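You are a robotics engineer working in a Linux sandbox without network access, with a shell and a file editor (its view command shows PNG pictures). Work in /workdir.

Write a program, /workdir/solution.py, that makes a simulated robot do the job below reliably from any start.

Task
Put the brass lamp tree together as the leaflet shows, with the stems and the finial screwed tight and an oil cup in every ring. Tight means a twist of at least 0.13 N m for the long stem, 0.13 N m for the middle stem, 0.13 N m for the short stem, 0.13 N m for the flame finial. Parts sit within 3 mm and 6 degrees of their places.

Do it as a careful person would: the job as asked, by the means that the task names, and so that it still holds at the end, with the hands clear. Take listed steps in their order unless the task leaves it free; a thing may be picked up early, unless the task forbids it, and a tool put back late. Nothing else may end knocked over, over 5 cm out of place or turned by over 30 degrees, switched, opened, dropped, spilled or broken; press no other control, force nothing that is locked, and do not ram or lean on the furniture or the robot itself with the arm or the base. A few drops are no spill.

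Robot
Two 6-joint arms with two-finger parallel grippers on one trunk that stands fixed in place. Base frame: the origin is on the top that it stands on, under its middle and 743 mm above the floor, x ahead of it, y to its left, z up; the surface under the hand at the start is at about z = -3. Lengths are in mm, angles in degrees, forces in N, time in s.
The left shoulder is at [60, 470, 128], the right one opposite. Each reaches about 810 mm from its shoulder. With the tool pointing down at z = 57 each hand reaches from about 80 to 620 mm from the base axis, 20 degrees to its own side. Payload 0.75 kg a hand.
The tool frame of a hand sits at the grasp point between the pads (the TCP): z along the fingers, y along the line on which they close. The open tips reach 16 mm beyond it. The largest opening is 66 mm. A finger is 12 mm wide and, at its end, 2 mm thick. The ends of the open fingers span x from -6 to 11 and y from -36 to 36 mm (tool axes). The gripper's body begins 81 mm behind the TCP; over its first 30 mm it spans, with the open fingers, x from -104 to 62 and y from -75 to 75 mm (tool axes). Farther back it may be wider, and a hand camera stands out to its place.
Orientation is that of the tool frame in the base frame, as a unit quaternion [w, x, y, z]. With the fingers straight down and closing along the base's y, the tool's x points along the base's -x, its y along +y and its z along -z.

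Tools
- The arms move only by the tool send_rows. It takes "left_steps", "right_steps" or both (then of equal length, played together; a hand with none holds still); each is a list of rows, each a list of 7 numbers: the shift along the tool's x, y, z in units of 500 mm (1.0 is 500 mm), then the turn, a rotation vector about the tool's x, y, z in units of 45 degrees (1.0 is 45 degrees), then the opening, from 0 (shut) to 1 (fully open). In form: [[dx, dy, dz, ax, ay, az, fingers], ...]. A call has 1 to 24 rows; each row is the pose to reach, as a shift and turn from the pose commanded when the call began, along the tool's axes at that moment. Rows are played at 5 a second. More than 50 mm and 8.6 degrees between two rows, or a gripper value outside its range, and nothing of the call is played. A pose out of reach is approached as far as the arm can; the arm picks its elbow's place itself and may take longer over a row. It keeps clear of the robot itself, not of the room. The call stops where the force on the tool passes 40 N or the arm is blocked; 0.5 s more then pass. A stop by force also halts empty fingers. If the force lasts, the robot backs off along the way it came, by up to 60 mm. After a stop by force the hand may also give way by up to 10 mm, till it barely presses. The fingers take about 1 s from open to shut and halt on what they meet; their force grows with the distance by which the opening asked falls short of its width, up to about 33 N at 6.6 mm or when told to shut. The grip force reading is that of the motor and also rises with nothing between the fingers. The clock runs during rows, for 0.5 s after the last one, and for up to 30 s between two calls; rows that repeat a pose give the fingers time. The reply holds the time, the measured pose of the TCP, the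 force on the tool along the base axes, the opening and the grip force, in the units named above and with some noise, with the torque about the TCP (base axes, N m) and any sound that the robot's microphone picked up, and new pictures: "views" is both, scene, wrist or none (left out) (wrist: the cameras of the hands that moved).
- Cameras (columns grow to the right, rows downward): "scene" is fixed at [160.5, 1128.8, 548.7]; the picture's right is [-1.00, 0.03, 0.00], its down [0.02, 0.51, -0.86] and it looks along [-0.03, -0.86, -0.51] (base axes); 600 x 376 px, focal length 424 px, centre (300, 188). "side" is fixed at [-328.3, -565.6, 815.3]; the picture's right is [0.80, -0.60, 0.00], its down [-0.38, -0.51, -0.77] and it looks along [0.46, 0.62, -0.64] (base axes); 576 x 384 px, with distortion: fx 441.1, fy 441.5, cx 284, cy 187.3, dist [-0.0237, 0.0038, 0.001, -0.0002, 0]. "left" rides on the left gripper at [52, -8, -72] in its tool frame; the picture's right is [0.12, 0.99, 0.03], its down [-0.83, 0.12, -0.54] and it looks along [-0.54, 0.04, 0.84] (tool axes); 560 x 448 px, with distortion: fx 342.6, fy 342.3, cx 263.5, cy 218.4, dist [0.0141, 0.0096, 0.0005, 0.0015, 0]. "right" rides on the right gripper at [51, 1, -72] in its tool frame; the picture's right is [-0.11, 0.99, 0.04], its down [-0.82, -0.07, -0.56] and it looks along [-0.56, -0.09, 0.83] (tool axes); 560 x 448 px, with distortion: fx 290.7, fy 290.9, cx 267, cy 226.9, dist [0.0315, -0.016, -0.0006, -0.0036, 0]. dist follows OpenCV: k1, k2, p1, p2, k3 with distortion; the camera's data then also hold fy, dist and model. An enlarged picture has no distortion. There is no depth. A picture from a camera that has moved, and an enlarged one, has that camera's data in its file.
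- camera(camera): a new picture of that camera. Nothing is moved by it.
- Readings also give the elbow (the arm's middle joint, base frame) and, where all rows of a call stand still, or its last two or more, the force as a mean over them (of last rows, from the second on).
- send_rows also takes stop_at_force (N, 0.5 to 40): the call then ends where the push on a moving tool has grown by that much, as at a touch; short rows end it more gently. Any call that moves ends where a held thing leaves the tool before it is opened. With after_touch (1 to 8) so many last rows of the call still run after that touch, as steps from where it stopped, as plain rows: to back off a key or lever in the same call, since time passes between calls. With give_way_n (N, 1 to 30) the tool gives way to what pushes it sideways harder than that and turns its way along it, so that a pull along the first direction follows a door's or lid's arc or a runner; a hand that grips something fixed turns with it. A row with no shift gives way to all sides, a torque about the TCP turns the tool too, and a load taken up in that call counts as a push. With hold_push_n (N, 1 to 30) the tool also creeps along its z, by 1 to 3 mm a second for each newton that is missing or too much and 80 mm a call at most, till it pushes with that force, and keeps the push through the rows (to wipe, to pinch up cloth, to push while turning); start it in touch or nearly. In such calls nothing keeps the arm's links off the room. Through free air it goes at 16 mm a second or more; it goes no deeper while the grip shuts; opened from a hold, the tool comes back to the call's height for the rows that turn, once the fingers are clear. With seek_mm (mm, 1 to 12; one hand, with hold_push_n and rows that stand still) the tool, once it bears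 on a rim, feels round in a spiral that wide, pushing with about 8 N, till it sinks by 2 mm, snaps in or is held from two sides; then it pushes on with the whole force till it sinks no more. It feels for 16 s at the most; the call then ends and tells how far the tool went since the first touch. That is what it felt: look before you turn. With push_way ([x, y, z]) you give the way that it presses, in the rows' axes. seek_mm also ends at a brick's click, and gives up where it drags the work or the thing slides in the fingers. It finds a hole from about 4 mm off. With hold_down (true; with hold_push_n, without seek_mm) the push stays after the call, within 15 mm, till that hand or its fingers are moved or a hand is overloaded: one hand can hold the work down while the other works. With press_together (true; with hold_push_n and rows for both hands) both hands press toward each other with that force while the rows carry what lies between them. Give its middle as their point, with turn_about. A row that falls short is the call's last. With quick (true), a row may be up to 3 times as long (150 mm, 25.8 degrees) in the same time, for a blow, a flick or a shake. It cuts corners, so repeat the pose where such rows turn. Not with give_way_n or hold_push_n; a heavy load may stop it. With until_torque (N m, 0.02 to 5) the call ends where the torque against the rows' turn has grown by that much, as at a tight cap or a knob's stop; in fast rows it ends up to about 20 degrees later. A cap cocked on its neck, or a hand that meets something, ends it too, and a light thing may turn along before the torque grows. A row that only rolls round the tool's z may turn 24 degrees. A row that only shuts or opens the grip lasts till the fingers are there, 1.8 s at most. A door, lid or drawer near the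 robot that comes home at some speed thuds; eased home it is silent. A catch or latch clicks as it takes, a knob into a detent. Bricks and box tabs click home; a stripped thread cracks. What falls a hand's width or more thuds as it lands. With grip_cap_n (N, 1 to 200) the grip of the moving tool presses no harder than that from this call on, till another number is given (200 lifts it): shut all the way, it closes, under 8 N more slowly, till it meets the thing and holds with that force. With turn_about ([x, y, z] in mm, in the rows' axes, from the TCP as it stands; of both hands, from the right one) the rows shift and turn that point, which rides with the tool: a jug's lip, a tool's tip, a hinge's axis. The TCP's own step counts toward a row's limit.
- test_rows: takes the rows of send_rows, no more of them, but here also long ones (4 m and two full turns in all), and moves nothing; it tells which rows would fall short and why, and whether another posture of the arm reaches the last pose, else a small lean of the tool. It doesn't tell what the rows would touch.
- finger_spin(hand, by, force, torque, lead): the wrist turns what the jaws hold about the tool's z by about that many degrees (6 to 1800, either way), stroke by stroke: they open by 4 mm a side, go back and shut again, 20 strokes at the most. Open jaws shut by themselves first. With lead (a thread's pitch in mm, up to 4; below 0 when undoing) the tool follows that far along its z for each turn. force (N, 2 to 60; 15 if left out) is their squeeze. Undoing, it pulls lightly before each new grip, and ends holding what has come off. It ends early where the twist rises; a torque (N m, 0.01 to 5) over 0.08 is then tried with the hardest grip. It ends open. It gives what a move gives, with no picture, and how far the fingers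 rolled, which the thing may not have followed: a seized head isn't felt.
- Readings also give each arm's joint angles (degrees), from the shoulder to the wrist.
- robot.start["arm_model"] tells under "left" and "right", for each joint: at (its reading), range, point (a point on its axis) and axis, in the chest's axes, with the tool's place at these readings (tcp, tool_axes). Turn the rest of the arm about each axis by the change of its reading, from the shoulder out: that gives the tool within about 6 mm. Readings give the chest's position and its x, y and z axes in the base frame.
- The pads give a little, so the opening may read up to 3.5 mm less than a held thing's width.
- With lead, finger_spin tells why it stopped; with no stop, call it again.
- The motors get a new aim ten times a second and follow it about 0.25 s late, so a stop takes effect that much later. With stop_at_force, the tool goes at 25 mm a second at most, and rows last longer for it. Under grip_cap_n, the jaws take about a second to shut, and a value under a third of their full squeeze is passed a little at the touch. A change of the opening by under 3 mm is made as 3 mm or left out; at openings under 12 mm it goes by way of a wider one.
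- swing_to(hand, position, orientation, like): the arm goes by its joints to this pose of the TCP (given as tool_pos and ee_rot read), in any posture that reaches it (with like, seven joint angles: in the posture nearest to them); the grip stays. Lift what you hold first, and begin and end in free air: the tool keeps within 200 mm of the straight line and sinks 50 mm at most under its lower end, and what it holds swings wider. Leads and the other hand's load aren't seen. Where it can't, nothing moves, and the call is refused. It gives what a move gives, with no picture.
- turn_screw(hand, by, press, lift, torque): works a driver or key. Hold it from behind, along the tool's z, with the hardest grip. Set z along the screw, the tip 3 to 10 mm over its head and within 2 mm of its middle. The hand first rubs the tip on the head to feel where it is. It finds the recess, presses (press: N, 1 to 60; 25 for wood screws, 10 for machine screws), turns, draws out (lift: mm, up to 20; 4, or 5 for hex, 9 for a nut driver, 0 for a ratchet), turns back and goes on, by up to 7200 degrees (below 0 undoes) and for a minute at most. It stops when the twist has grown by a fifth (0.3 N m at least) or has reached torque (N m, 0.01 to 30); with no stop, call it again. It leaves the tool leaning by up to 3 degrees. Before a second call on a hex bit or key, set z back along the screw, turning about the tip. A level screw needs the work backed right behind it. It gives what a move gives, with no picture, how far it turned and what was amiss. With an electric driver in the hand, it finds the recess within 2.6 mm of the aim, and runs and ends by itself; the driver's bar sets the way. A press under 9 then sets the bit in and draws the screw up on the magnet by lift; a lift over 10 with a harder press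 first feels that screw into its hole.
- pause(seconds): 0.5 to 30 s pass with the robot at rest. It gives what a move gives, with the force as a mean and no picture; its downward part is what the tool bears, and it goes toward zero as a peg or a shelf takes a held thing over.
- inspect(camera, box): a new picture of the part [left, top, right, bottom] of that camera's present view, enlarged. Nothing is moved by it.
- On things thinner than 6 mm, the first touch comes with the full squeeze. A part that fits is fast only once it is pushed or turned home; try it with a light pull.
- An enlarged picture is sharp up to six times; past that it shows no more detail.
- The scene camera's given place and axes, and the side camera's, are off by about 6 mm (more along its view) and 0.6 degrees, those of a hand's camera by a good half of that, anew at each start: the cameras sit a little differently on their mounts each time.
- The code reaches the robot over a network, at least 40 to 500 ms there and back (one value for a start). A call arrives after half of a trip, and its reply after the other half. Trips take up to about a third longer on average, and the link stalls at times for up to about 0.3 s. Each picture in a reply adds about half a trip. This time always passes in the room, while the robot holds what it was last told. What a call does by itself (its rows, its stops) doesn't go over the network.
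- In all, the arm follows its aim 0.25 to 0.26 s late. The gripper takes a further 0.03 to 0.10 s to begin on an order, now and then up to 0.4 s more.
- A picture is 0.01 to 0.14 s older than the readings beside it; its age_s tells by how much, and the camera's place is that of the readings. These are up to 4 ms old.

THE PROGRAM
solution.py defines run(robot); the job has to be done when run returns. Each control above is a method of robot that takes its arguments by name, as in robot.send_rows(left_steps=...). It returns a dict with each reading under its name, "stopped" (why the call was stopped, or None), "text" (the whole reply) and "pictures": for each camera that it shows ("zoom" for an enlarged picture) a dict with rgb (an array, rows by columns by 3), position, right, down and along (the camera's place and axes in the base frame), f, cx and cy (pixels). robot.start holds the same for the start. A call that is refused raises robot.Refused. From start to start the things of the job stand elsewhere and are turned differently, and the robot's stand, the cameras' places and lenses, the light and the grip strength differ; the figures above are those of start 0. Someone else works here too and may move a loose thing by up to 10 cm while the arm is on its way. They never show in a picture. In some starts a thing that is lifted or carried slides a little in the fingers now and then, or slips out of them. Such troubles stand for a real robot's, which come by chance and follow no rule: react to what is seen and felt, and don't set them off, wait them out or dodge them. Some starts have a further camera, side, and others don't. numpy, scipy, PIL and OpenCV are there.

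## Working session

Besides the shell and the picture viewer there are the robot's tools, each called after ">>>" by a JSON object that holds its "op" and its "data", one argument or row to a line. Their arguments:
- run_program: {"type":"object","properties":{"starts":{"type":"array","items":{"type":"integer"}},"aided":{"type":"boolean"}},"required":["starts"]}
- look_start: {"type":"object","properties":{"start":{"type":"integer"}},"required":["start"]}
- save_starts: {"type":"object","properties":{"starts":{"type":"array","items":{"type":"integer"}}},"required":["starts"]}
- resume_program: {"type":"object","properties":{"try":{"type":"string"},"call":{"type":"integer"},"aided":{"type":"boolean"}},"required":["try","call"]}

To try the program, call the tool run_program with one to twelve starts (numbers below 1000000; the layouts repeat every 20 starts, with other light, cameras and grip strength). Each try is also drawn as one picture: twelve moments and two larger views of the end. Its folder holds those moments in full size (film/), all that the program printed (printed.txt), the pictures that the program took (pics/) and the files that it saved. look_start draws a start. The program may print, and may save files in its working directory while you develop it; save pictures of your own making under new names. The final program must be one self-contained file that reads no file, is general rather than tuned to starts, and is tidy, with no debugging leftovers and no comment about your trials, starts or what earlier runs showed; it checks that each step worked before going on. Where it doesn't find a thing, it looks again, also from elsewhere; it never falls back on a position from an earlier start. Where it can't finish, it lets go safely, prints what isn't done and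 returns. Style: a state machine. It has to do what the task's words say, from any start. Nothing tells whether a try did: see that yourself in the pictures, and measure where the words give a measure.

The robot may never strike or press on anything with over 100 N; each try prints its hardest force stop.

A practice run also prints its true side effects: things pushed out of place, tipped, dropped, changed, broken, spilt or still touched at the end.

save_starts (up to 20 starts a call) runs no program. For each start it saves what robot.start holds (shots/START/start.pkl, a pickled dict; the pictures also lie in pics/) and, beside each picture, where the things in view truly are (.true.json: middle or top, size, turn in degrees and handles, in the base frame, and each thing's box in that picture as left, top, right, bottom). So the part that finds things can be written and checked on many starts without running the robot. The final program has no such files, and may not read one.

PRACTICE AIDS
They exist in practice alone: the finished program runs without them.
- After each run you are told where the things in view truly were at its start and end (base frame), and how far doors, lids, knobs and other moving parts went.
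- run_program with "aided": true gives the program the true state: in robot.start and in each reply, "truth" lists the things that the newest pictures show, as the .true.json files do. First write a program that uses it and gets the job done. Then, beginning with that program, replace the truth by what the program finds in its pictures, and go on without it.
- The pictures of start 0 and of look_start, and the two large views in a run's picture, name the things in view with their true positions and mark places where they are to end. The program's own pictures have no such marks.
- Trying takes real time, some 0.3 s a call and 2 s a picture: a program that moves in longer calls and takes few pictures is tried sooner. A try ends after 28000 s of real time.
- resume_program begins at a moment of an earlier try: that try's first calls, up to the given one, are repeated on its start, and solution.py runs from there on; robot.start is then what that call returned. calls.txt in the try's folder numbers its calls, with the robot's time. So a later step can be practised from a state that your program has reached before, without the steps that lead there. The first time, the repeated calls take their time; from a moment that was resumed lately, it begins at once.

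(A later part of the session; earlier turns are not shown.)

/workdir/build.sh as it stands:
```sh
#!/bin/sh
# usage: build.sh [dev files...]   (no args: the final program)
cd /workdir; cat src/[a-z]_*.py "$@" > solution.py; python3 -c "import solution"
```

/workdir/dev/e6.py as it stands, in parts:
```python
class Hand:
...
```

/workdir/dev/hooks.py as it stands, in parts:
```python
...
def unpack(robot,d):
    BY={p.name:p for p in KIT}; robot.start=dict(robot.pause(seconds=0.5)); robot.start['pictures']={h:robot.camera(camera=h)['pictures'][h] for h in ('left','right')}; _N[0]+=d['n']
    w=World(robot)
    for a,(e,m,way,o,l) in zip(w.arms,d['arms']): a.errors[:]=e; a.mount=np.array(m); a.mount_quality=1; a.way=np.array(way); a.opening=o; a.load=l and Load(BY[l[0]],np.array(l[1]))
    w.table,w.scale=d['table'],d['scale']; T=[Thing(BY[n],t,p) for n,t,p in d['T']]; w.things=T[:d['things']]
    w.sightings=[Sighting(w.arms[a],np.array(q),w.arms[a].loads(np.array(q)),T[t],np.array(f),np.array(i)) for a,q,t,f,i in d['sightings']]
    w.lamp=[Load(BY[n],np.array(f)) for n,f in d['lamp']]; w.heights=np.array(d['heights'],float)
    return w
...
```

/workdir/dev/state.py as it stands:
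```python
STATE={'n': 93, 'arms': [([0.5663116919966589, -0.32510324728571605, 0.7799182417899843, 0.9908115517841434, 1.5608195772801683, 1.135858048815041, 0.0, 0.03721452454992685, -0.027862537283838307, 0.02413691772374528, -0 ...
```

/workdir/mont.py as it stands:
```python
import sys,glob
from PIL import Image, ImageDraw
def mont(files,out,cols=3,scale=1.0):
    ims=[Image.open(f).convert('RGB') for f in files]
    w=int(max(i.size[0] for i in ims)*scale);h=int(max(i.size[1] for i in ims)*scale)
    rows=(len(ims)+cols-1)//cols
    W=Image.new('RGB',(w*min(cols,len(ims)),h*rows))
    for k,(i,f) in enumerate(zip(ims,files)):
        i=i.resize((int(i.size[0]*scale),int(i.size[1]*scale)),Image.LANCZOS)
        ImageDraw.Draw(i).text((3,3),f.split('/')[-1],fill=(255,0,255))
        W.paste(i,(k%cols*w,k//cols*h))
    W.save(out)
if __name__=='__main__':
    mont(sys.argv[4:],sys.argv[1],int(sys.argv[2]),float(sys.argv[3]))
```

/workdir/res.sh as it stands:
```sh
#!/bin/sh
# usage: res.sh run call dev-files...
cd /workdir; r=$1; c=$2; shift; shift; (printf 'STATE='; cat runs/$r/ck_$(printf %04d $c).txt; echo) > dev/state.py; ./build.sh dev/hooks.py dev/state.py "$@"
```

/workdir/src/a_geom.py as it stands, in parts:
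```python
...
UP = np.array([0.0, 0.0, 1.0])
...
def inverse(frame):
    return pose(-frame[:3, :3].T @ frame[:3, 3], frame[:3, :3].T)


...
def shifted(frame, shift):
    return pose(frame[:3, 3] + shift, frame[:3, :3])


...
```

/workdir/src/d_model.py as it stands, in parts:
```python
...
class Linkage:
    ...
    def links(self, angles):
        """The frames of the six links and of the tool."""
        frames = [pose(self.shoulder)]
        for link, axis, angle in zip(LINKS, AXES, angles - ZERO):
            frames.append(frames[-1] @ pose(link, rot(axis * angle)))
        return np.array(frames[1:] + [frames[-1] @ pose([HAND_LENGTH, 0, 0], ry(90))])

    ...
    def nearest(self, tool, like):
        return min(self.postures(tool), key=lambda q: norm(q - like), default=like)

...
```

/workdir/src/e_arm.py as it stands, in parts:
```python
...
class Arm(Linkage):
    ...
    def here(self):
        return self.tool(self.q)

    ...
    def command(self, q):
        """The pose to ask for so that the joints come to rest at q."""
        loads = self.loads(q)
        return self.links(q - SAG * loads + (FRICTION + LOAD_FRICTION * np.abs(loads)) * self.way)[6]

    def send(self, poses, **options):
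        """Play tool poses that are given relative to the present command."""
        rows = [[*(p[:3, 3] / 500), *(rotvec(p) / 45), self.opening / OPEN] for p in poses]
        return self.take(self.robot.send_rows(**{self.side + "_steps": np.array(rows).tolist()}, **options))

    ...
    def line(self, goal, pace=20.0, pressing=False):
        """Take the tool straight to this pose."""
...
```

```bash
cd /workdir && cut -c1-150 runs/008_start5/dev.txt | sed 's/  */ /g' | grep -v 'move l.*w 65' | sed 's/ F \[.*\] w.*//'; python3 mont.py pics/m1.png 5 0.5 runs/008_start5/m*.jpg
```

```text
[99 t139] match left foot 0.98 at [268.4 107.9 -1.5] off [-0.1 -0.1 -0.4 -0.3 0.4 0. ]
[101 t144] match left foot 0.98 at [268.4 107.8 -1.7] off [ 1. -0.5 -0.2 -0.2 0.2 0. ]
[103 t149] match left foot 0.98 at [269.1 107.8 -1.9] off [ 0.4 0.4 -0.4 -0.1 0.2 0. ]
[103 t149] grasp cost 2.06
[105 t152] match left drip dish 0.97 at [246.9 271.8 -1.9] off [-0.6 0.1 -0.4 -0.2 0.5 0. ]
[107 t156] move l 3 [248.6 274.8 30.3] err [-0.5 1.8 1.2] dq [ 0.34 -0.51 0.32 -0.26 0.08 0.45]
[108 t158] move l 1 [248.6 275. 31.5] err [-0.4 0.5 -2.3] dq [-0.09 0.3 0.24 0.21 -0.45 -0.22]
[109 t160] move l 1 [248.6 274.8 18.3] err [ 0.9 -1.1 1.6] dq [-0.09 -0.19 -0.18 0.15 0.07 -0.23]
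[110 t161] move l 1 [248.6 274.8 18.3] err [ 0.1 -0.3 0.6] dq [-0.07 -0.02 -0.14 0.09 0.22 -0.26]
[111 t163] gripped 22.90 27.30 tool err [-0.2 -0.3 -0.4]
[112 t165] move l 4 [248.6 274.8 68.3] err [ 0.1 0.9 -2.3] dq [ 0.24 0.4 0.09 -0.14 -0.14 0.31]
[113 t165] match left drip dish 0.89 at [246.6 272.6 45.1] off [ 0.3 -0.7 -0.2 0.1 0. -0. ]
[113 t165] in hand [ 4.5 -0.1 11.6] axis [ 0.2 -0.1 -57.3] w 22.60
[113 t165] station cost 1.75
[114 t168] move l 2 [272.3 111.8 119.6] err [-1.3 0.6 1.5] dq [-0.07 -0.15 -0.09 -0.1 0.48 -0.02]
[115 t171] move l 2 [272.3 111.8 97.6] err [ 0. -0.1 -1.5] dq [ 0.01 0.12 0.13 -0.04 -0.24 0.48]
[116 t173] move l 1 [272.3 111.8 97.6] err [-0.2 -1.3 1. ] dq [-0.16 0.11 -0.36 0.1 0.25 -0.01]
[117 t174] move l 1 [272.3 111.6 98.6] err [-0.3 -1.5 1.5] dq [-0.08 -0.2 0. -0.12 -0.29 -0.04]
[118 t176] move l 1 [272.3 111.8 97.6] err [ 0.3 1.6 -2.9] dq [ 0.04 0.1 0.44 0.24 -0.33 -0.21]
[119 t178] move l 1 [272.3 111.8 97.6] err [ 0.5 -0.4 1.3] dq [ 0.05 0.02 -0.3 -0.02 0.28 -0.01]
[120 t180] move l 1 [272.4 111.8 98.9] err [ 0.4 -0.6 0.9] dq [-0.02 -0.1 -0.02 0.05 -0.14 -0.04]
[121 t182] move l 1 [272.3 111.8 97.6] err [-1.2 1.3 -1.7] dq [ 0.01 0.02 0.31 -0.12 0.03 0.4 ]
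[122 t184] move l 1 [272.3 111.8 97.6] err [ 1.1 -0.1 0.9] dq [-0.02 -0.03 -0.13 0.34 0.02 -0.47]
[123 t186] move l 1 [272.3 111.8 98.5] err [-0.3 -0.8 1.2] dq [-0.02 0.06 -0.34 -0.17 0.35 0.04]
[123 t186] above [-0.4 -0.8 45.5 0.1 0.1 -0. ] F [-0.1, 0.9, -7.2] T [-0.08, -0.14, 0.07] 22.60
[124 t189] move l 1 [272. 111. 96.7] err [-1. 1.1 -2.2] dq [ 0.03 -0.24 0.81 -0.16 -0.79 0.11]
[124 t189] down [-1.4 0.2 40.3 -0.2 0.2 0. ] F [0.1, -1.2, 0.6] T [0.14, 0.13, 0.12] 22.60
[125 t191] move l 1 [272. 111. 94.7] err [-0.9 1.3 -1.2] dq [ 0. -0.33 0.74 -0.03 -0.64 0.09]
[125 t191] down [-1.2 0.5 39.3 -0.1 0. 0. ] F [-1.5, 2.6, 0.2] T [-0.15, -0.12, 0.13] 22.60
[126 t192] move l 1 [272. 111. 92.7] err [-1.1 0.9 0. ] dq [ 0. -0.3 0.44 -0.15 -0.25 0.13]
[126 t192] down [-1.5 0.1 38.5 -0.1 0.2 -0. ] F [-2.0, 4.9, 2.2] T [0.04, 0.05, 0.14] 22.60
[127 t194] move l 1 [272. 111. 90.7] err [-0.2 0.2 -1.5] dq [ 0. 0.05 0.22 -0.02 -0.27 0.19]
[127 t194] down [-0.6 -0.5 35. 0.1 0.2 -0. ] F [0.8, -0.6, 1.2] T [0.06, 0.1, 0.16] 22.60
[128 t197] move l 3 [272.3 111.8 52.2] err [-0.6 -0.1 1.3] dq [ 0.04 -0.41 0.37 -0.28 -0.4 0.13]
[128 t197] seated [-0.6 -0.2 -0.7 -0.4 -0. 0. ] F [0.7, -2.8, 6.1] T [0.17, 0.18, 0.09] 22.90
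[130 t202] move l 5 [272.4 111.9 114.2] err [1.8 0.2 1.7] dq [ 0.25 -0.17 -0.09 -0.05 -0.08 0.15]
[132 t204] match left drip dish 0.94 at [269.5 108.2 33.1] off [-0. 0.7 1. -0.2 0.6 0. ]
[132 t204] grasp cost 2.15
[134 t206] match left collar 0.85 at [363.9 61. -2.1] off [-0.1 -0.5 -0.2 -0.5 0.3 0. ]
[136 t210] move l 3 [367.6 62.2 28.2] err [ 0.5 -1.2 -1.1] dq [ 0.02 0.35 -0.42 -0.17 0.11 0.36]
[137 t212] move l 1 [367.7 62.1 27.1] err [-0.1 1.3 -1.9] dq [-0. -0.05 0.49 0.22 -0.4 0.04]
[138 t213] move l 1 [367.6 62.2 25.2] err [0. 0.7 0.1] dq [ 0.11 -0.06 0.09 -0.17 0.05 0.07]
[139 t215] move l 1 [367.6 62.2 16.2] err [-0.2 -1.7 2.2] dq [-0.27 0.09 -0.62 0.39 0.56 -0.48]
[140 t218] move l 1 [367.6 62.2 16.2] err [-0.1 -0.4 -0.2] dq [ 0.03 -0.26 0.52 -0.17 -0.73 -0.05]
[141 t219] gripped 34.00 27.40 tool err [ 0. -0.3 0.2]
[142 t222] move l 4 [367.6 62.2 66.2] err [ 0.7 -0. -0.6] dq [ 0.11 0.34 -0.48 -0.13 0.44 0.21]
[143 t222] match left collar 0.97 at [364.8 61.4 47.2] off [ 0.2 -0.4 0.2 -0.2 -0. 0. ]
[143 t222] in hand [ 4.2 -0.1 10.4] axis [ 0. -0.3 -57.3] w 34.00
[143 t222] station cost 1.38
[144 t224] move l 1 [273.7 109.8 117.2] err [-0.9 0.7 -1.3] dq [ 0.02 -0.11 0.42 -0.17 -0.29 -0.17]
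[145 t226] move l 2 [273.7 109.8 95.2] err [-0.3 0.2 -0.7] dq [-0.1 0.14 -0.06 0.18 0.16 0.34]
[146 t228] move l 1 [273.6 109.7 94.5] err [-0.3 0.3 -0. ] dq [ 0. 0. 0. -0.02 0.12 0.01]
[147 t230] move l 1 [273.6 109.7 94.5] err [-0.5 0.7 -0.4] dq [-0.02 0.01 0.06 0.03 0.15 -0.03]
[148 t231] move l 1 [273.6 109.7 94.1] err [-0.5 1.1 -0.6] dq [ 0.05 0.07 0.01 -0.07 0.31 0.08]
[149 t233] move l 1 [273.7 109.8 95.2] err [ 2.7 -3.2 3.7] dq [ 0.1 -0.09 -0.61 -0.01 -0.24 0.02]
[150 t236] move l 1 [273.7 109.8 95.2] err [-1.7 0.2 -1.3] dq [-0.2 0.01 0.25 0.03 -0.09 -0.62]
[151 t237] move l 1 [273.5 109.8 93.9] err [-1.3 0. -1.4] dq [ 0.05 0.09 0.16 -0.44 -0.06 0.44]
[152 t239] move l 1 [273.7 109.8 95.2] err [2.6 0.7 2.1] dq [ 0.19 -0.15 -0.21 0.36 0.14 -0.01]
[153 t241] move l 1 [273.7 109.8 95.2] err [-0.3 -0.6 -0.3] dq [-0.23 0.11 -0.1 0.36 0.03 0.03]
[153 t241] above [-0.2 -0.5 28.3 0.2 -0.3 -0. ] F [0.7, 0.9, 3.0] T [0.15, -0.02, -0.06] 34.00
[154 t243] move l 1 [273.4 109.2 91.9] err [-0.4 0.2 -0.3] dq [-0.01 0.04 -0.01 -0.06 0.12 0.02]
[154 t243] down [-0.7 -0.3 25. 0.3 -0.2 -0. ] F [0.4, 1.1, 1.6] T [0.15, 0.02, -0.07] 34.00
[155 t245] move l 1 [273.4 109.2 89.9] err [-0.3 -0.1 -0.2] dq [-0.04 -0. 0.04 -0. -0.04 -0.03]
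[155 t245] down [-0.5 -0.6 23.1 0.2 -0.3 -0. ] F [2.9, -1.0, 2.4] T [0.11, 0.0, -0.07] 34.00
[156 t247] move l 1 [273.4 109.2 87.9] err [-0.2 -0.1 0. ] dq [ 0. -0.06 0.1 -0.06 -0.14 0.05]
[156 t247] down [-0.3 -0.6 21.3 0.1 -0.3 -0. ] F [1.3, -0.9, 2.6] T [0.12, 0.04, -0.04] 34.00
[157 t248] move l 1 [273.4 109.2 85.9] err [-0.4 0. 0.6] dq [-0.01 -0.14 0.09 -0.06 -0.05 0.04]
[157 t248] down [-0.6 -0.5 19.9 0.1 -0.3 -0. ] F [1.5, -0.4, 2.3] T [0.14, 0.02, -0.06] 34.00
[158 t251] move l 2 [273.7 109.8 64.6] err [-0.3 -0.5 2.4] dq [-0.02 -0.17 -0.25 -0.12 0.39 -0.19]
[158 t251] seated [-0.3 -0.5 0.4 -0. 0.1 0. ] F [0.7, -2.6, 8.0] T [0.16, 0.1, -0.14] 34.00
[160 t255] move l 5 [273.7 110.1 126.6] err [0.7 0.9 3.3] dq [ 0.33 -0.55 0.15 -0.41 -0.09 -0.3 ]
[162 t257] match left collar 0.91 at [269.5 109. 48.6] off [ 1. -0.1 -0.6 1.6 1.9 -0. ]
[162 t257] CHECKPOINT collar on
[162 t257] END real 81.54 cpu 1.94
```

View /workdir/pics/m1.png

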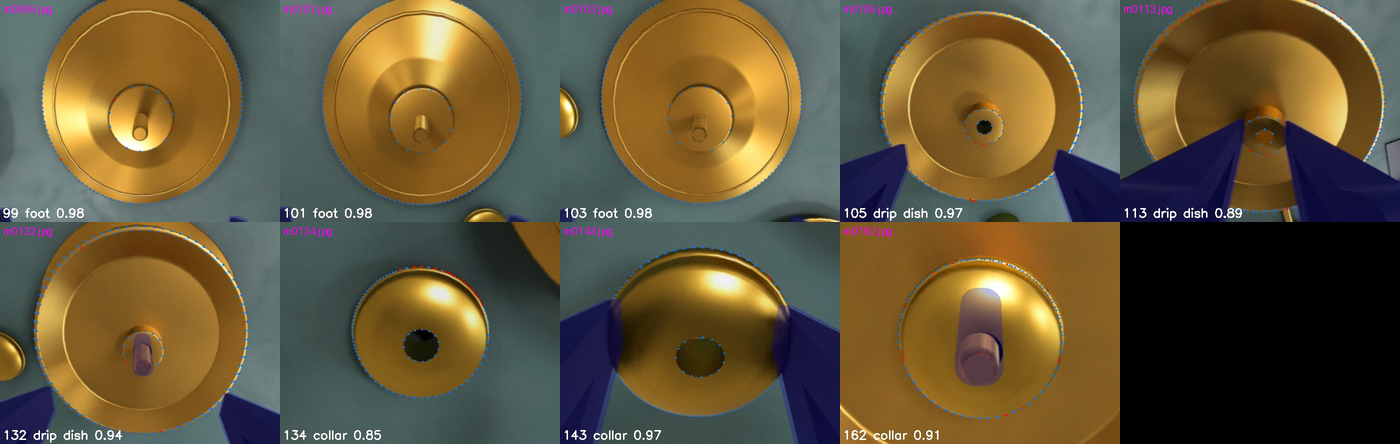

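```bash
cd /workdir && cat > dev/e8.py <<'EOF'
def main(robot):
    w=unpack(robot,STATE); H=Hand(w,w.arms[0]); arm=H.arm; arm.line(shifted(arm.here(),70*UP)); out=[]
    cmd=arm.nearest(arm.command(arm.q),arm.q)
    def step(j,d,rows=1):
        nonlocal cmd
        n=cmd.copy(); n[j]+=d; r=arm.send([inverse(arm.links(cmd)[6])@arm.links(n)[6]]*rows); cmd=n; out.append((j,cmd.copy(),r['left_tool_pos'],arm.q.copy(),r['clock']))
    for j in (0,1,2,3,4):
        u=0.1 if j<3 else 0.06
        step(j,2,3)
        for d in [0]*3+[u]*8+[-u]*18+[0]*3+[3*u]*6+[-6*u]*3: step(j,d)
    pickle.dump(out,open('steps.pkl','wb'))
EOF
./res.sh 008_start5 162 dev/e6.py dev/e8.py; tail -1 runs/008_start5/calls.txt
```

```text
162 257.3 s inspect
```

>>> {"op": "resume_program", "data": {
  "try": "008_start5",
  "call": 162
}}

```text
start 5: the program ran to its end; ended at 467 s after 214 calls; force stops 0; side effects: none; picture: runs/009_start5/film.png
truly, at the start (base frame, mm): lamp foot middle [272.0, 103.0, 37.0], turned -103.0 degrees; drip dish middle [252.0, 267.0, 6.0], turned -171.0 degrees; lamp collar middle [365.0, 54.0, 6.0], turned -11.0 degrees; large lamp cross middle [297.0, 447.0, 4.0], turned -12.0 degrees; large oil cup middle [310.0, -243.0, 12.0], turned -4.0 degrees; large oil cup middle [391.0, 652.0, 12.0], turned 80.0 degrees; large oil cup middle [106.0, -307.0, 12.0], turned -3.0 degrees; large oil cup middle [414.0, 214.0, 12.0], turned -10.0 degrees; small lamp cross middle [163.0, -77.0, 4.0], turned -96.0 degrees; small oil cup middle [304.0, -46.0, 12.0], turned 73.0 degrees; small oil cup middle [372.0, -201.0, 12.0], turned 103.0 degrees; small oil cup middle [-36.0, -79.0, 12.0], turned -48.0 degrees; small oil cup middle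 [105.0, -181.0, 12.0], turned -34.0 degrees; crown dish middle [167.0, -361.0, 4.0], turned -177.0 degrees; long stem middle [387.0, -115.0, 15.0], turned -25.0 degrees; middle stem middle [79.0, 68.0, 13.0], turned -116.0 degrees
truly, at the end (base frame, mm): lamp foot middle [272.0, 103.0, 37.0], turned -103.0 degrees; drip dish middle [272.0, 104.0, 42.0], turned 176.0 degrees; lamp collar middle [272.0, 104.0, 57.0], turned -20.0 degrees; large lamp cross middle [297.0, 447.0, 4.0], turned -12.0 degrees; large oil cup middle [310.0, -243.0, 12.0], turned -4.0 degrees; large oil cup middle [391.0, 652.0, 12.0], turned 80.0 degrees; large oil cup middle [106.0, -307.0, 12.0], turned -3.0 degrees; large oil cup middle [414.0, 214.0, 12.0], turned -10.0 degrees; small lamp cross middle [163.0, -77.0, 4.0], turned -96.0 degrees; small oil cup middle [304.0, -46.0, 12.0], turned 73.0 degrees; small oil cup middle [372.0, -201.0, 12.0], turned 103.0 degrees; small oil cup middle [-36.0, -79.0, 12.0], turned -48.0 degrees; small oil cup middle [105.0, -181.0, 12.0], turned -34.0 degrees; crown dish middle [167.0, -361.0, 4.0], turned -177.0 degrees; long stem middle [387.0, -115.0, 15.0], turned -25.0 degrees; middle stem middle [79.0, 68.0, 13.0], turned -116.0 degrees
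```

```bash
cd /workdir && ls && wc -l src/* dev/* && cat build.sh res.sh && cat src/a_geom.py src/b_parts.py
```

```text
build.sh
dev
mont.py
pics
res.sh
runs
shots
solution.py
src
start0
tr.py
   102 src/a_geom.py
    98 src/b_parts.py
   166 src/c_vision.py
   188 src/d_model.py
   132 src/e_arm.py
   190 src/f_world.py
   102 src/g_plan.py
    59 dev/campose.py
    20 dev/common.py
     4 dev/dims.pkl
    68 dev/dims.py
    29 dev/e1.py
    35 dev/e2.py
    21 dev/e3.py
    42 dev/e4.py
    19 dev/e5.py
    57 dev/e6.py
     8 dev/e7.py
    11 dev/e8.py
    22 dev/edgeview.py
    34 dev/errfit.py
    13 dev/fing.py
    39 dev/fing2.py
    68 dev/fitprof.py
    26 dev/fkfit.py
    74 dev/hooks.py
    38 dev/ident.py
    76 dev/kin0.py
    32 dev/lag.py
    28 dev/lag2.py
     8 dev/notes_of.py
    25 dev/resid.py
     1 dev/state.py
    57 dev/vis0.py
  1892 total
#!/bin/sh
# usage: build.sh [dev files...]   (no args: the final program)
cd /workdir; cat src/[a-z]_*.py "$@" > solution.py; python3 -c "import solution"
#!/bin/sh
# usage: res.sh run call dev-files...
cd /workdir; r=$1; c=$2; shift; shift; (printf 'STATE='; cat runs/$r/ck_$(printf %04d $c).txt; echo) > dev/state.py; ./build.sh dev/hooks.py dev/state.py "$@"
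import collections
import itertools
import re

import cv2
import numpy as np
from scipy.sparse.csgraph import dijkstra
from scipy.spatial.transform import Rotation

# --------------------------------------------------------------------------------------
# Geometry: poses are 4 x 4 matrices, lengths in mm, angles in degrees
# --------------------------------------------------------------------------------------

UP = np.array([0.0, 0.0, 1.0])
norm = np.linalg.norm


def rot(vector):
    """Rotation matrix of a rotation vector."""
    return cv2.Rodrigues(np.radians(np.asarray(vector, float)))[0]


def rotvec(matrix):
    return Rotation.from_matrix(matrix[:3, :3]).as_rotvec(degrees=True)


def rx(angle):
    return rot([angle, 0, 0])


def ry(angle):
    return rot([0, angle, 0])


def rz(angle):
    return rot([0, 0, angle])


def pose(position=(0, 0, 0), rotation=None):
    result = np.eye(4)
    result[:3, 3] = position
    if rotation is not None:
        result[:3, :3] = rotation
    return result


def inverse(frame):
    return pose(-frame[:3, :3].T @ frame[:3, 3], frame[:3, :3].T)


def apply(frame, points):
    return np.asarray(points, float) @ frame[:3, :3].T + frame[:3, 3]


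def shifted(frame, shift):
    return pose(frame[:3, 3] + shift, frame[:3, :3])


def unit(vector):
    return np.asarray(vector, float) / max(norm(vector), 1e-9)


def wrap(angle, period=360.0):
    return (angle + period / 2) % period - period / 2


def heading(vector):
    return float(np.degrees(np.arctan2(vector[1], vector[0])))


def direction(angle):
    return rz(angle)[:, 0]


def angle_between(a, b):
    return float(np.degrees(np.arccos(np.clip(unit(a) @ unit(b), -1, 1))))


def turn_onto(a, b):
    """The shortest rotation that takes direction a to direction b."""
    return rot(unit(np.cross(a, b)) * angle_between(a, b))


def circle(radius, z=0.0, centre=(0.0, 0.0), count=48):
    angles = np.linspace(0, 2 * np.pi, count, endpoint=False)
    return np.column_stack([centre[0] + radius * np.cos(angles),
                            centre[1] + radius * np.sin(angles), np.full(count, float(z))])


def nudged(frame, change):
    """The frame shifted by change[:3] and turned about its own origin by change[3:]."""
    return pose(frame[:3, 3] + change[:3], rot(change[3:]) @ frame[:3, :3])


def stretched(frame, factor):
    return pose(frame[:3, 3] * factor, frame[:3, :3])


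def placed(frame, pieces, scale=1.0):
    return [apply(frame, piece * scale) for piece in pieces]


# --------------------------------------------------------------------------------------
# The parts of the kit at their nominal size; each stands on z = 0 of its own frame
# --------------------------------------------------------------------------------------


def turned(profile, centre=(0.0, 0.0)):
    """Convex slices of the round body with this (radius, height) profile."""
    return [np.vstack([circle(*low, centre), circle(*high, centre)])
            for low, high in zip(profile, profile[1:]) if high[1] > low[1]]


class Part:
    """Convex pieces give the outline; rims are the sharp circles that show from above."""

    def __init__(self, name, pieces, rims, seat, count=1, tilts=(0,), rings=()):
        self.name, self.pieces, self.rims = name, pieces, rims
        self.seat = seat        # height of the face that carries the next part
        self.count = count
        self.tilts = tilts      # how it can rest on the table
        self.rings = rings      # middles of the rings of a cross
        self.points = np.vstack(pieces)
        self.height = self.points[:, 2].max()
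        self.radius = norm(self.points[:, :2], axis=1).max()


def round_part(name, profile, rims, seat, **more):
    return Part(name, turned(profile), [circle(*rim) for rim in rims], seat, **more)


def cross_part(name, reach, ring, bore, hub=14.42, height=10.5):
    rings = [direction(90 * k) * reach for k in range(4)]
    pieces = turned([(hub, 0), (hub, height)])
    rims = [circle(hub, height), circle(4.5, height)]
    bar = np.array([(x, side * y, z) for x in (hub - 2, reach - ring + 2) for side in (-1, 1)
                    for y, z in ((2.4, 0.2), (3.8, 1.6), (3.8, 9), (2.4, 10.4))])
    for k, middle in enumerate(rings):
        pieces += turned([(ring, 0), (ring, height)], middle) + [bar @ rz(90 * k).T]
        rims += [circle(ring, height, middle), circle(bore, height, middle)]
    return Part(name, pieces, rims, height, rings=rings)


def studded_part(name, profile, top, rims=(), **more):
    seat = profile[-1][1]
    stud = [(4.1, seat), (4.1, top - 1.3), (2.8, top)]
    return round_part(name, profile + stud, [profile[-1], *rims], seat, **more)


FOOT = studded_part("foot", [(69.7, 0), (69.7, 6.8), (58, 9), (35, 20), (19.9, 32), (19.9, 35.3)], 75.6,
                    [(69.7, 6.8)])
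DISH = round_part("drip dish", [(45.8, 0), (58.45, 14.6)],
                  [(58.45, 14.6), (57.05, 14.6), (11.45, 14.7), (4.55, 14.7)], 14.8)
COLLAR = round_part("collar", [(11.5, 0), (17.6, 3.4), (18.6, 7.6), (17.6, 11.4), (11.2, 14.8)],
                    [(4.55, 14.8)], 14.8)
CROWN = round_part("crown dish", [(16.2, 0), (28.85, 10.1)],
                   [(28.85, 10.1), (27.35, 10.1), (11.3, 10.2), (4.55, 10.2)], 10.4)
LARGE_CROSS = cross_part("large cross", 84.3, 14.45, 10.83)
SMALL_CROSS = cross_part("small cross", 52.9, 12.37, 8.73)
LARGE_CUP = round_part("large cup", [(10.45, 0), (10.45, 7.2), (14.6, 7.2), (22.23, 15.4), (22.23, 25)],
                       [(22.23, 25), (20.7, 25)], 7.2, count=4)
SMALL_CUP = round_part("small cup", [(8.4, 0), (8.4, 7.2), (12.5, 7.2), (17.93, 15.2), (17.93, 25.1)],
                       [(17.93, 25.1), (16.38, 25.1)], 7.2, count=4)
LONG_STEM = studded_part("long stem", [(15.8, 0), (15.8, 9.6), (11.7, 14.8), (16.7, 34.1), (10.65, 59),
                                       (14.65, 63.5), (14.65, 67.5)], 89, tilts=(93.7, 0))
MIDDLE_STEM = studded_part("middle stem", [(14.7, 0), (14.7, 9.6), (10.6, 14.7), (15.4, 28.6), (9.55, 46.4),
                                           (13.6, 50.8), (13.6, 54.8)], 76.3, tilts=(94.7, 0))
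SHORT_STEM = studded_part("short stem", [(13.75, 0), (13.75, 9.6), (10.3, 14), (13.5, 22.5), (8.8, 32.3),
                                         (12.55, 35.9), (12.55, 40)], 61.6, tilts=(96.8, 0))
FINIAL = round_part("finial", [(10.5, 0), (10.5, 9.5), (7.6, 14.7), (12.4, 23.7), (10.8, 28.7), (4.5, 40.5),
                               (1, 49.5)], [], 49.5, tilts=(83.7, 0))
KIT = [FOOT, DISH, COLLAR, LONG_STEM, LARGE_CROSS, LARGE_CUP, MIDDLE_STEM, SMALL_CROSS, SMALL_CUP,
       SHORT_STEM, CROWN, FINIAL]


# Where the pads take each part: the height on it, and its width there.
GRIPS = {FOOT: (30, 42), DISH: (9.5, 23), COLLAR: (7.6, 37), CROWN: (8.5, 22.6), LARGE_CROSS: (6.5, 29), SMALL_CROSS: (6.5, 29),
         LARGE_CUP: (20, 44.5), SMALL_CUP: (20, 36), LONG_STEM: (34, 33.4), MIDDLE_STEM: (28.6, 31),
         SHORT_STEM: (22.5, 27), FINIAL: (23.7, 25)}
SCREWED = {LONG_STEM: (59, 29.3), MIDDLE_STEM: (46, 27.2), SHORT_STEM: (31, 25), FINIAL: (17, 25)}
PAD = np.array([3.5, 0.0, 11.0])     # the middle of the pads in the tool's frame


def fingers(opening):
    """The two fingers as convex pieces in the tool's frame."""
    sections = ((15.8, (-1.4, 8.5), (-0.2, 1.5)), (-45, (-23, 21.2), (5.8, 27)))
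    corners = np.array([(x, opening / 2 + y, z) for z, xs, ys in sections for x in xs for y in ys])
    return [corners * [1, side, 1] for side in (-1, 1)]


def hand_balls(opening, camera):
    """Balls (x, y, z, radius) that fill the hand, in the tool's frame."""
    finger = [(3.5, 1, 9, 4), (2, 3, 0, 7), (1, 6, -11, 9), (-7, 10, -25, 11), (8, 10, -25, 11),
              (-13, 15, -45, 14), (12, 15, -45, 14), (-16, 14, -68, 17), (18, 14, -68, 17)]
    body = [(0, y, -90, 22) for y in (-60, -30, 0, 30, 60)] + [
        (*camera, 19), (30, 0, -92, 18), (0, 0, -125, 40), (0, 0, -160, 38), (0, 0, -200, 44),
        (-50, 0, -131, 22), (-80, 0, -123, 31), (-100, 0, -119, 31)]
    return np.array([(x, side * (y + opening / 2), z, r) for x, y, z, r in finger for side in (-1, 1)] + body)
```

```bash
cd /workdir && cat src/d_model.py src/e_arm.py
```

```text
# --------------------------------------------------------------------------------------
# The arms' geometry, and the errors in it that the pictures reveal
# --------------------------------------------------------------------------------------

LINKS = np.array([[0, 0, 0], [0, 0, 0], [59.5, 0, 299.95], [299.95, 0, 0], [0, 0, 0], [0, 0, 0]])
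AXES = np.array([[0, 0, 1], [0, 1, 0], [0, 1, 0], [1, 0, 0], [0, 1, 0], [1, 0, 0]], float)
ZERO = np.array([0, 0, 90, 0, 0, 0])
HAND_LENGTH = 199.63
LIMITS = np.array([[-175, -104, 2, -175, -105, -175], [175, 70, 178, 175, 126, 175]], float)
MASSES = (1.0, 1.0, 0.8)    # at the elbow, at the wrist and half way along the hand

# How large the errors may be: joint offsets, give under load, shift and turn of the camera.
ERROR_SPREAD = np.array([1.5, 1, 1, 5, 2, 2.5, 1e-3, .2, .2, .7, .7, 1e-3, .4, .4, .5, .3, .3, .3])


class Linkage:
    """One arm. Joint angles q are those of the motors; the links truly stand a little off."""

    def __init__(self, side, start):
        self.side = side
        self.signs = np.array([-1, 1, 1, -1, 1, -1]) if side == "left" else np.ones(6)
        self.shoulder = np.array([60.0, -470.0 * self.signs[0], 128.0])
        self.errors = np.zeros(len(ERROR_SPREAD))
        self.lens = View(start["pictures"][side])
        self.given_mount = inverse(self.read_tool(start)) @ self.lens.given
        self.mount, self.mount_quality = self.given_mount, 0.6
        self.check_mount(self.lens, start[side + "_grip_width"])

    def check_mount(self, view, opening):
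        """Find where the camera truly sits from how the fingertips look in its picture."""
        tool = inverse(self.given_mount)
        tips = list(itertools.product((-14, 20), (-opening / 2 - 12, opening / 2 + 12), (-10, 30)))
        view.hidden = ~view.paint([apply(tool, tips)])
        match = fit(view, Part("fingers", fingers(opening), [], 0), tool, (30, 12, 5, 3), (3, 3, 4, .2, .2, .2))
        if match.quality > self.mount_quality:
            self.mount, self.mount_quality = inverse(match.frame), match.quality

    def read_tool(self, reply):
        w, x, y, z = reply[self.side + "_ee_rot"]
        return pose(reply[self.side + "_tool_pos"], Rotation.from_quat([x, y, z, w]).as_matrix())

    def read_joints(self, reply):
        rough = np.delete(reply[self.side + "_joint angles"], 2) * self.signs
        return self.nearest(self.read_tool(reply), rough)

    def links(self, angles):
        """The frames of the six links and of the tool."""
        frames = [pose(self.shoulder)]
        for link, axis, angle in zip(LINKS, AXES, angles - ZERO):
            frames.append(frames[-1] @ pose(link, rot(axis * angle)))
        return np.array(frames[1:] + [frames[-1] @ pose([HAND_LENGTH, 0, 0], ry(90))])

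    def pivots(self, frames):
        """A point on each joint's axis, and the axes."""
        return frames[:6, :3, 3], np.einsum("nij,nj->ni", frames[:6, :3, :3], AXES)

    def loads(self, q):
        """The moment of the arm's weight about each joint, in arbitrary units."""
        frames = self.links(q)
        origins, axes = self.pivots(frames)
        centres = np.array([origins[2], origins[3], (origins[3] + frames[6, :3, 3]) / 2])
        beyond = np.array(MASSES) * (np.arange(6)[:, None] < [2, 3, 6])
        lever = (beyond[..., None] * (centres - origins[:, None])).sum(axis=1)
        return (lever[:, 0] * axes[:, 1] - lever[:, 1] * axes[:, 0]) / 540

    def bent(self, q):
        return q + self.errors[:6] + self.errors[6:12] * self.loads(q)

    def tool(self, q):
        return self.links(self.bent(q))[6]

    def eye(self):
        """The camera in the tool's frame."""
        return pose(self.errors[12:15], rot(self.errors[15:])) @ self.mount

    def postures(self, tool):
        """Angles of the ideal links that give this tool pose: one set for each bend of the wrist."""
        wrist = tool[:3, 3] - HAND_LENGTH * tool[:3, 2] - self.shoulder
        upper, fore, span = norm(LINKS[2]), norm(LINKS[3]), norm(wrist)
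        if not 50 < span < upper + fore:
            return []
        crank = heading(LINKS[2, [2, 0]])
        rise = np.degrees(np.arccos((upper ** 2 + span ** 2 - fore ** 2) / (2 * upper * span)))
        bend = np.degrees(np.arccos((upper ** 2 + fore ** 2 - span ** 2) / (2 * upper * fore)))
        arm = [heading(wrist), angle_between(wrist, UP) - rise - crank, 180 - bend + crank]
        rest = (rz(arm[0]) @ ry(arm[1] + arm[2] - 90)).T @ tool[:3, :3] @ ry(-90)
        return [np.array(arm + [heading([-way * rest[2, 0], way * rest[1, 0]]),
                                way * angle_between(rest[:, 0], AXES[3]),
                                heading(way * rest[0, [2, 1]])]) for way in (1, -1)]

    def nearest(self, tool, like):
        return min(self.postures(tool), key=lambda q: norm(q - like), default=like)

    def unbent(self, angles):
        q = angles - self.errors[:6]
        return q + angles - self.bent(q)


class Thing:
    """A part that rests on the table; place holds its x, y and heading."""

    def __init__(self, part, tilt, place):
        self.part, self.tilt, self.place = part, tilt, np.array(place, float)


Sighting = collections.namedtuple("Sighting", "linkage q loads thing frame information")


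def mismatch(part, expected, seen):
    """Shift and turn from one frame to another; a round part's spin does not count."""
    if part.rings:
        turn = rotvec(seen[:3, :3] @ expected[:3, :3].T)
    else:
        turn = np.degrees(np.cross(expected[:3, 2], seen[:3, 2]))
    return np.concatenate([seen[:3, 3] - expected[:3, 3], turn])


def trust(match):
    """The weight of a match, allowing for what the edges themselves cannot tell."""
    sight = match.frame[:3, 3]
    doubt = np.diag([0.1 + 0.001 * norm(sight)] * 3 + [0.25] * 3) ** 2
    doubt[:3, :3] += np.outer(sight, sight) * 0.003 ** 2
    return np.linalg.inv(doubt + np.linalg.inv(match.information / 3 + np.eye(6) * 1e-4))


class Calibration:
    """Adjusts the arms' errors, the table's height, the kit's size and the things' places."""

    def __init__(self, linkages):
        self.linkages = linkages
        self.table, self.scale = -4.0, 0.96
        self.sightings = []
        self.start = self.values()
        self.spread = np.concatenate([ERROR_SPREAD, ERROR_SPREAD, [6.0, 0.06]])

    def values(self):
        return np.concatenate([arm.errors for arm in self.linkages] + [[self.table, self.scale]])

    def frame_of(self, thing):
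        x, y, yaw = thing.place
        turn = rz(yaw) @ ry(thing.tilt)
        return pose([x, y, self.table - self.scale * (thing.part.points @ turn[2]).min()], turn)

    def to_camera(self, camera, frame):
        """Where a part of nominal size would have to be to look the same."""
        return stretched(inverse(camera) @ frame, 1 / self.scale)

    def add(self, linkage, q, thing, match):
        self.sightings.append(Sighting(linkage, q, linkage.loads(q), thing, match.frame, trust(match)))

    def linearise(self, sighting):
        """What is left unexplained of a sighting, and its slopes by the values and the place."""
        arm, thing = sighting.linkage, sighting.thing
        frames = arm.links(sighting.q + arm.errors[:6] + arm.errors[6:12] * sighting.loads)
        camera, frame = frames[6] @ arm.eye(), self.frame_of(thing)
        expected, back = self.to_camera(camera, frame), camera[:3, :3].T
        origins, axes = arm.pivots(frames)
        origins, axes = np.vstack([origins, [frames[6, :3, 3]] * 3]), np.vstack([axes, frames[6, :3, :3].T])
        turns = -np.vstack([back @ np.radians(np.cross(axes, frame[:3, 3] - origins)).T / self.scale,
                            back @ axes.T])
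        shift = np.eye(6, 3) @ back / self.scale
        own = np.hstack([turns[:, :6], turns[:, :6] * sighting.loads, -shift @ axes[6:].T, turns[:, 6:]])
        by_scale = shift @ (camera[:3, 3] - [*thing.place[:2], self.table]) / self.scale
        by_values = np.column_stack([own * (arm is other) for other in self.linkages] + [shift[:, 2], by_scale])
        by_yaw = mismatch(thing.part, expected, nudged(expected, np.concatenate([[0, 0, 0], back[:, 2]])))
        return mismatch(thing.part, expected, sighting.frame), by_values, np.column_stack([shift[:, :2], by_yaw])

    def adjust(self, widths=(40, 6, 4)):
        things = list(dict.fromkeys(sighting.thing for sighting in self.sightings))
        size = len(self.spread)
        for width in widths:
            normal = np.diag(np.concatenate([self.spread ** -2, np.full(3 * len(things), 1e-4)]))
            pull = np.concatenate([(self.start - self.values()) / self.spread ** 2, np.zeros(3 * len(things))])
            for sighting in self.sightings:
                left, by_values, by_place = self.linearise(sighting)
                slopes = np.hstack([by_values, by_place])
                weight = sighting.information / (1 + left @ sighting.information @ left / width ** 2)
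                used = np.r_[:size, size + 3 * things.index(sighting.thing) + np.arange(3)]
                normal[np.ix_(used, used)] += slopes.T @ weight @ slopes
                pull[used] += slopes.T @ weight @ left
            change = np.linalg.solve(normal, pull)
            for arm, step in zip(self.linkages, change[:size - 2].reshape(2, -1)):
                arm.errors += step
            self.table, self.scale = self.table + change[size - 2], self.scale + change[size - 1]
            for thing, step in zip(things, change[size:].reshape(-1, 3)):
                thing.place += step


# --------------------------------------------------------------------------------------
# Moving an arm whose joints sag and stick
# --------------------------------------------------------------------------------------

OPEN = 66.0
SAG = np.array([0, 0.6, 0.54, 5.7, 2.3, 0])             # degrees for each unit of load
FRICTION = np.array([0.27, 0.12, 0.16, 0.08, 0.1, 0.3])  # degrees that a moving joint trails
LOAD_FRICTION = np.array([0, 0.32, 0.32, 0, 0, 0])


class Trouble(Exception):
    """A step did not go as it should."""


Load = collections.namedtuple("Load", "part frame")


class Arm(Linkage):
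    """q is where the joints are, aim is where the present command is meant to hold them."""

    def __init__(self, robot, side):
        super().__init__(side, robot.start)
        self.robot = robot
        self.way = np.zeros(6)
        self.opening = OPEN
        self.load = None
        self.take(robot.start)

    def take(self, reply):
        self.q = self.aim = self.read_joints(reply)
        self.width = reply[self.side + "_grip_width"]
        return reply

    def here(self):
        return self.tool(self.q)

    def solve(self, tool):
        """Joint angles that truly put the tool there, or None where it is out of easy reach."""
        for angles in self.postures(tool)[:1]:
            q = self.unbent(angles)
            if np.all(q > LIMITS[0] + [3, 3, 26, 3, 115, 6]) and np.all(q < LIMITS[1] - [3, 3, 6, 3, 3, 6]):
                return q
        return None

    def command(self, q):
        """The pose to ask for so that the joints come to rest at q."""
        loads = self.loads(q)
        return self.links(q - SAG * loads + (FRICTION + LOAD_FRICTION * np.abs(loads)) * self.way)[6]

    def send(self, poses, **options):
        """Play tool poses that are given relative to the present command."""
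        rows = [[*(p[:3, 3] / 500), *(rotvec(p) / 45), self.opening / OPEN] for p in poses]
        return self.take(self.robot.send_rows(**{self.side + "_steps": np.array(rows).tolist()}, **options))

    def follow(self, path, pace=36.0, pressing=False):
        """Go through these joint angles at so many mm a row."""
        poses, last = [self.command(self.aim)], self.aim
        for q in path:
            self.way = np.where(np.abs(q - last) > 0.01, np.sign(q - last), self.way)
            poses += [self.command(p) for p in np.linspace(last, q, 2 + int(np.abs(q - last).max() / 2))]
            last = q
        steps = [inverse(a) @ b for a, b in zip(poses, poses[1:])]
        run = np.cumsum([0] + [max(norm(s[:3, 3]) / pace, norm(rotvec(s)) / 8, 1e-6) for s in steps])
        base, stages = poses[0], np.linspace(0, run[-1], 2 + int(run[-1] / 20))
        for begin, end in zip(stages, stages[1:]):
            rows = np.arange(int(end - begin) + 3)
            speeds = np.minimum(np.minimum(rows, rows[::-1]) + 1, 3)
            marks = np.interp(begin + (end - begin) * np.cumsum(speeds) / speeds.sum(), run, range(len(run)))
            stops = [poses[k] @ pose(share * steps[k][:3, 3], rot(share * rotvec(steps[k])))
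                     for k, share in ((int(m), m % 1) for m in marks * (1 - 1e-9))]
            reply = self.send([inverse(base) @ stop for stop in stops + stops[-1:]])
            if reply["stopped"]:
                raise Trouble(f"the {self.side} arm was stopped: {reply['stopped']}")
            base = stops[-1]
        if pressing:
            self.aim = last

    def line(self, goal, pace=20.0, pressing=False):
        """Take the tool straight to this pose."""
        start = self.tool(self.aim)
        change = np.concatenate([goal[:3, 3] - start[:3, 3], rotvec(goal[:3, :3] @ start[:3, :3].T)])
        count = 1 + int(norm(change) / 15)
        path = [self.solve(nudged(start, change * (k + 1) / count)) for k in range(count)]
        if path[-1] is None:
            raise Trouble(f"the {self.side} arm cannot reach that far")
        self.follow([q for q in path if q is not None], pace, pressing)

    def settle(self, goal, point, across=0.3, along=1.0):
        """Creep until this point of the tool is where the goal has it. The wrist does the fine part."""
        for _ in range(8):
            frames = self.links(self.bent(self.q))
            error = apply(goal, point) - apply(frames[6], point)
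            ahead = error @ frames[6, :3, 2]
            if abs(ahead) > along or norm(error) > 4:
                self.line(goal, 6)
            elif norm(error - ahead * frames[6, :3, 2]) > across:
                origins, axes = self.pivots(frames)
                slopes = np.radians(np.cross(axes, apply(frames[6], point) - origins))[3:5]
                roll, pitch = np.linalg.lstsq(slopes.T, error, rcond=None)[0]
                self.follow([self.q + [0, 0, 0, roll, pitch, -roll * axes[3] @ axes[5]]])
            else:
                break

    def grip(self, opening):
        aim, self.opening = self.aim, min(opening, OPEN)
        self.send([np.eye(4)] * 3)
        self.aim = aim

    def balls(self, q, opening, load_balls):
        """Balls that fill the arm from the elbow on, with what it carries."""
        frames = self.links(q + self.errors[:6])
        hand = np.vstack([hand_balls(opening, self.mount[:3, 3]), load_balls])
        hand[:, :3] = apply(frames[6], hand[:, :3])
        forearm = np.linspace(frames[2, :3, 3], frames[3, :3, 3], 7, endpoint=False)
        return np.vstack([hand, np.column_stack([forearm, np.full(7, 46)])])

    def picture(self, box=None):
        """A view from the hand's camera, enlarged to the box if one is given, the fingers masked."""
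        if box is None:
            view = self.lens = View(self.robot.camera(camera=self.side)["pictures"][self.side])
            if self.mount_quality < 0.9 and self.width > 60 and not self.load:
                self.check_mount(view, self.width)
        else:
            view = View(self.robot.inspect(camera=self.side, box=[int(v) for v in box])["pictures"]["zoom"])
        view.q = self.nearest(view.given @ inverse(self.given_mount), self.q)
        view.hidden = view.paint(placed(inverse(self.eye()), fingers(self.width)), int(view.focal[0] / 150))
        return view

    def camera(self, view):
        return self.tool(view.q) @ self.eye()
```

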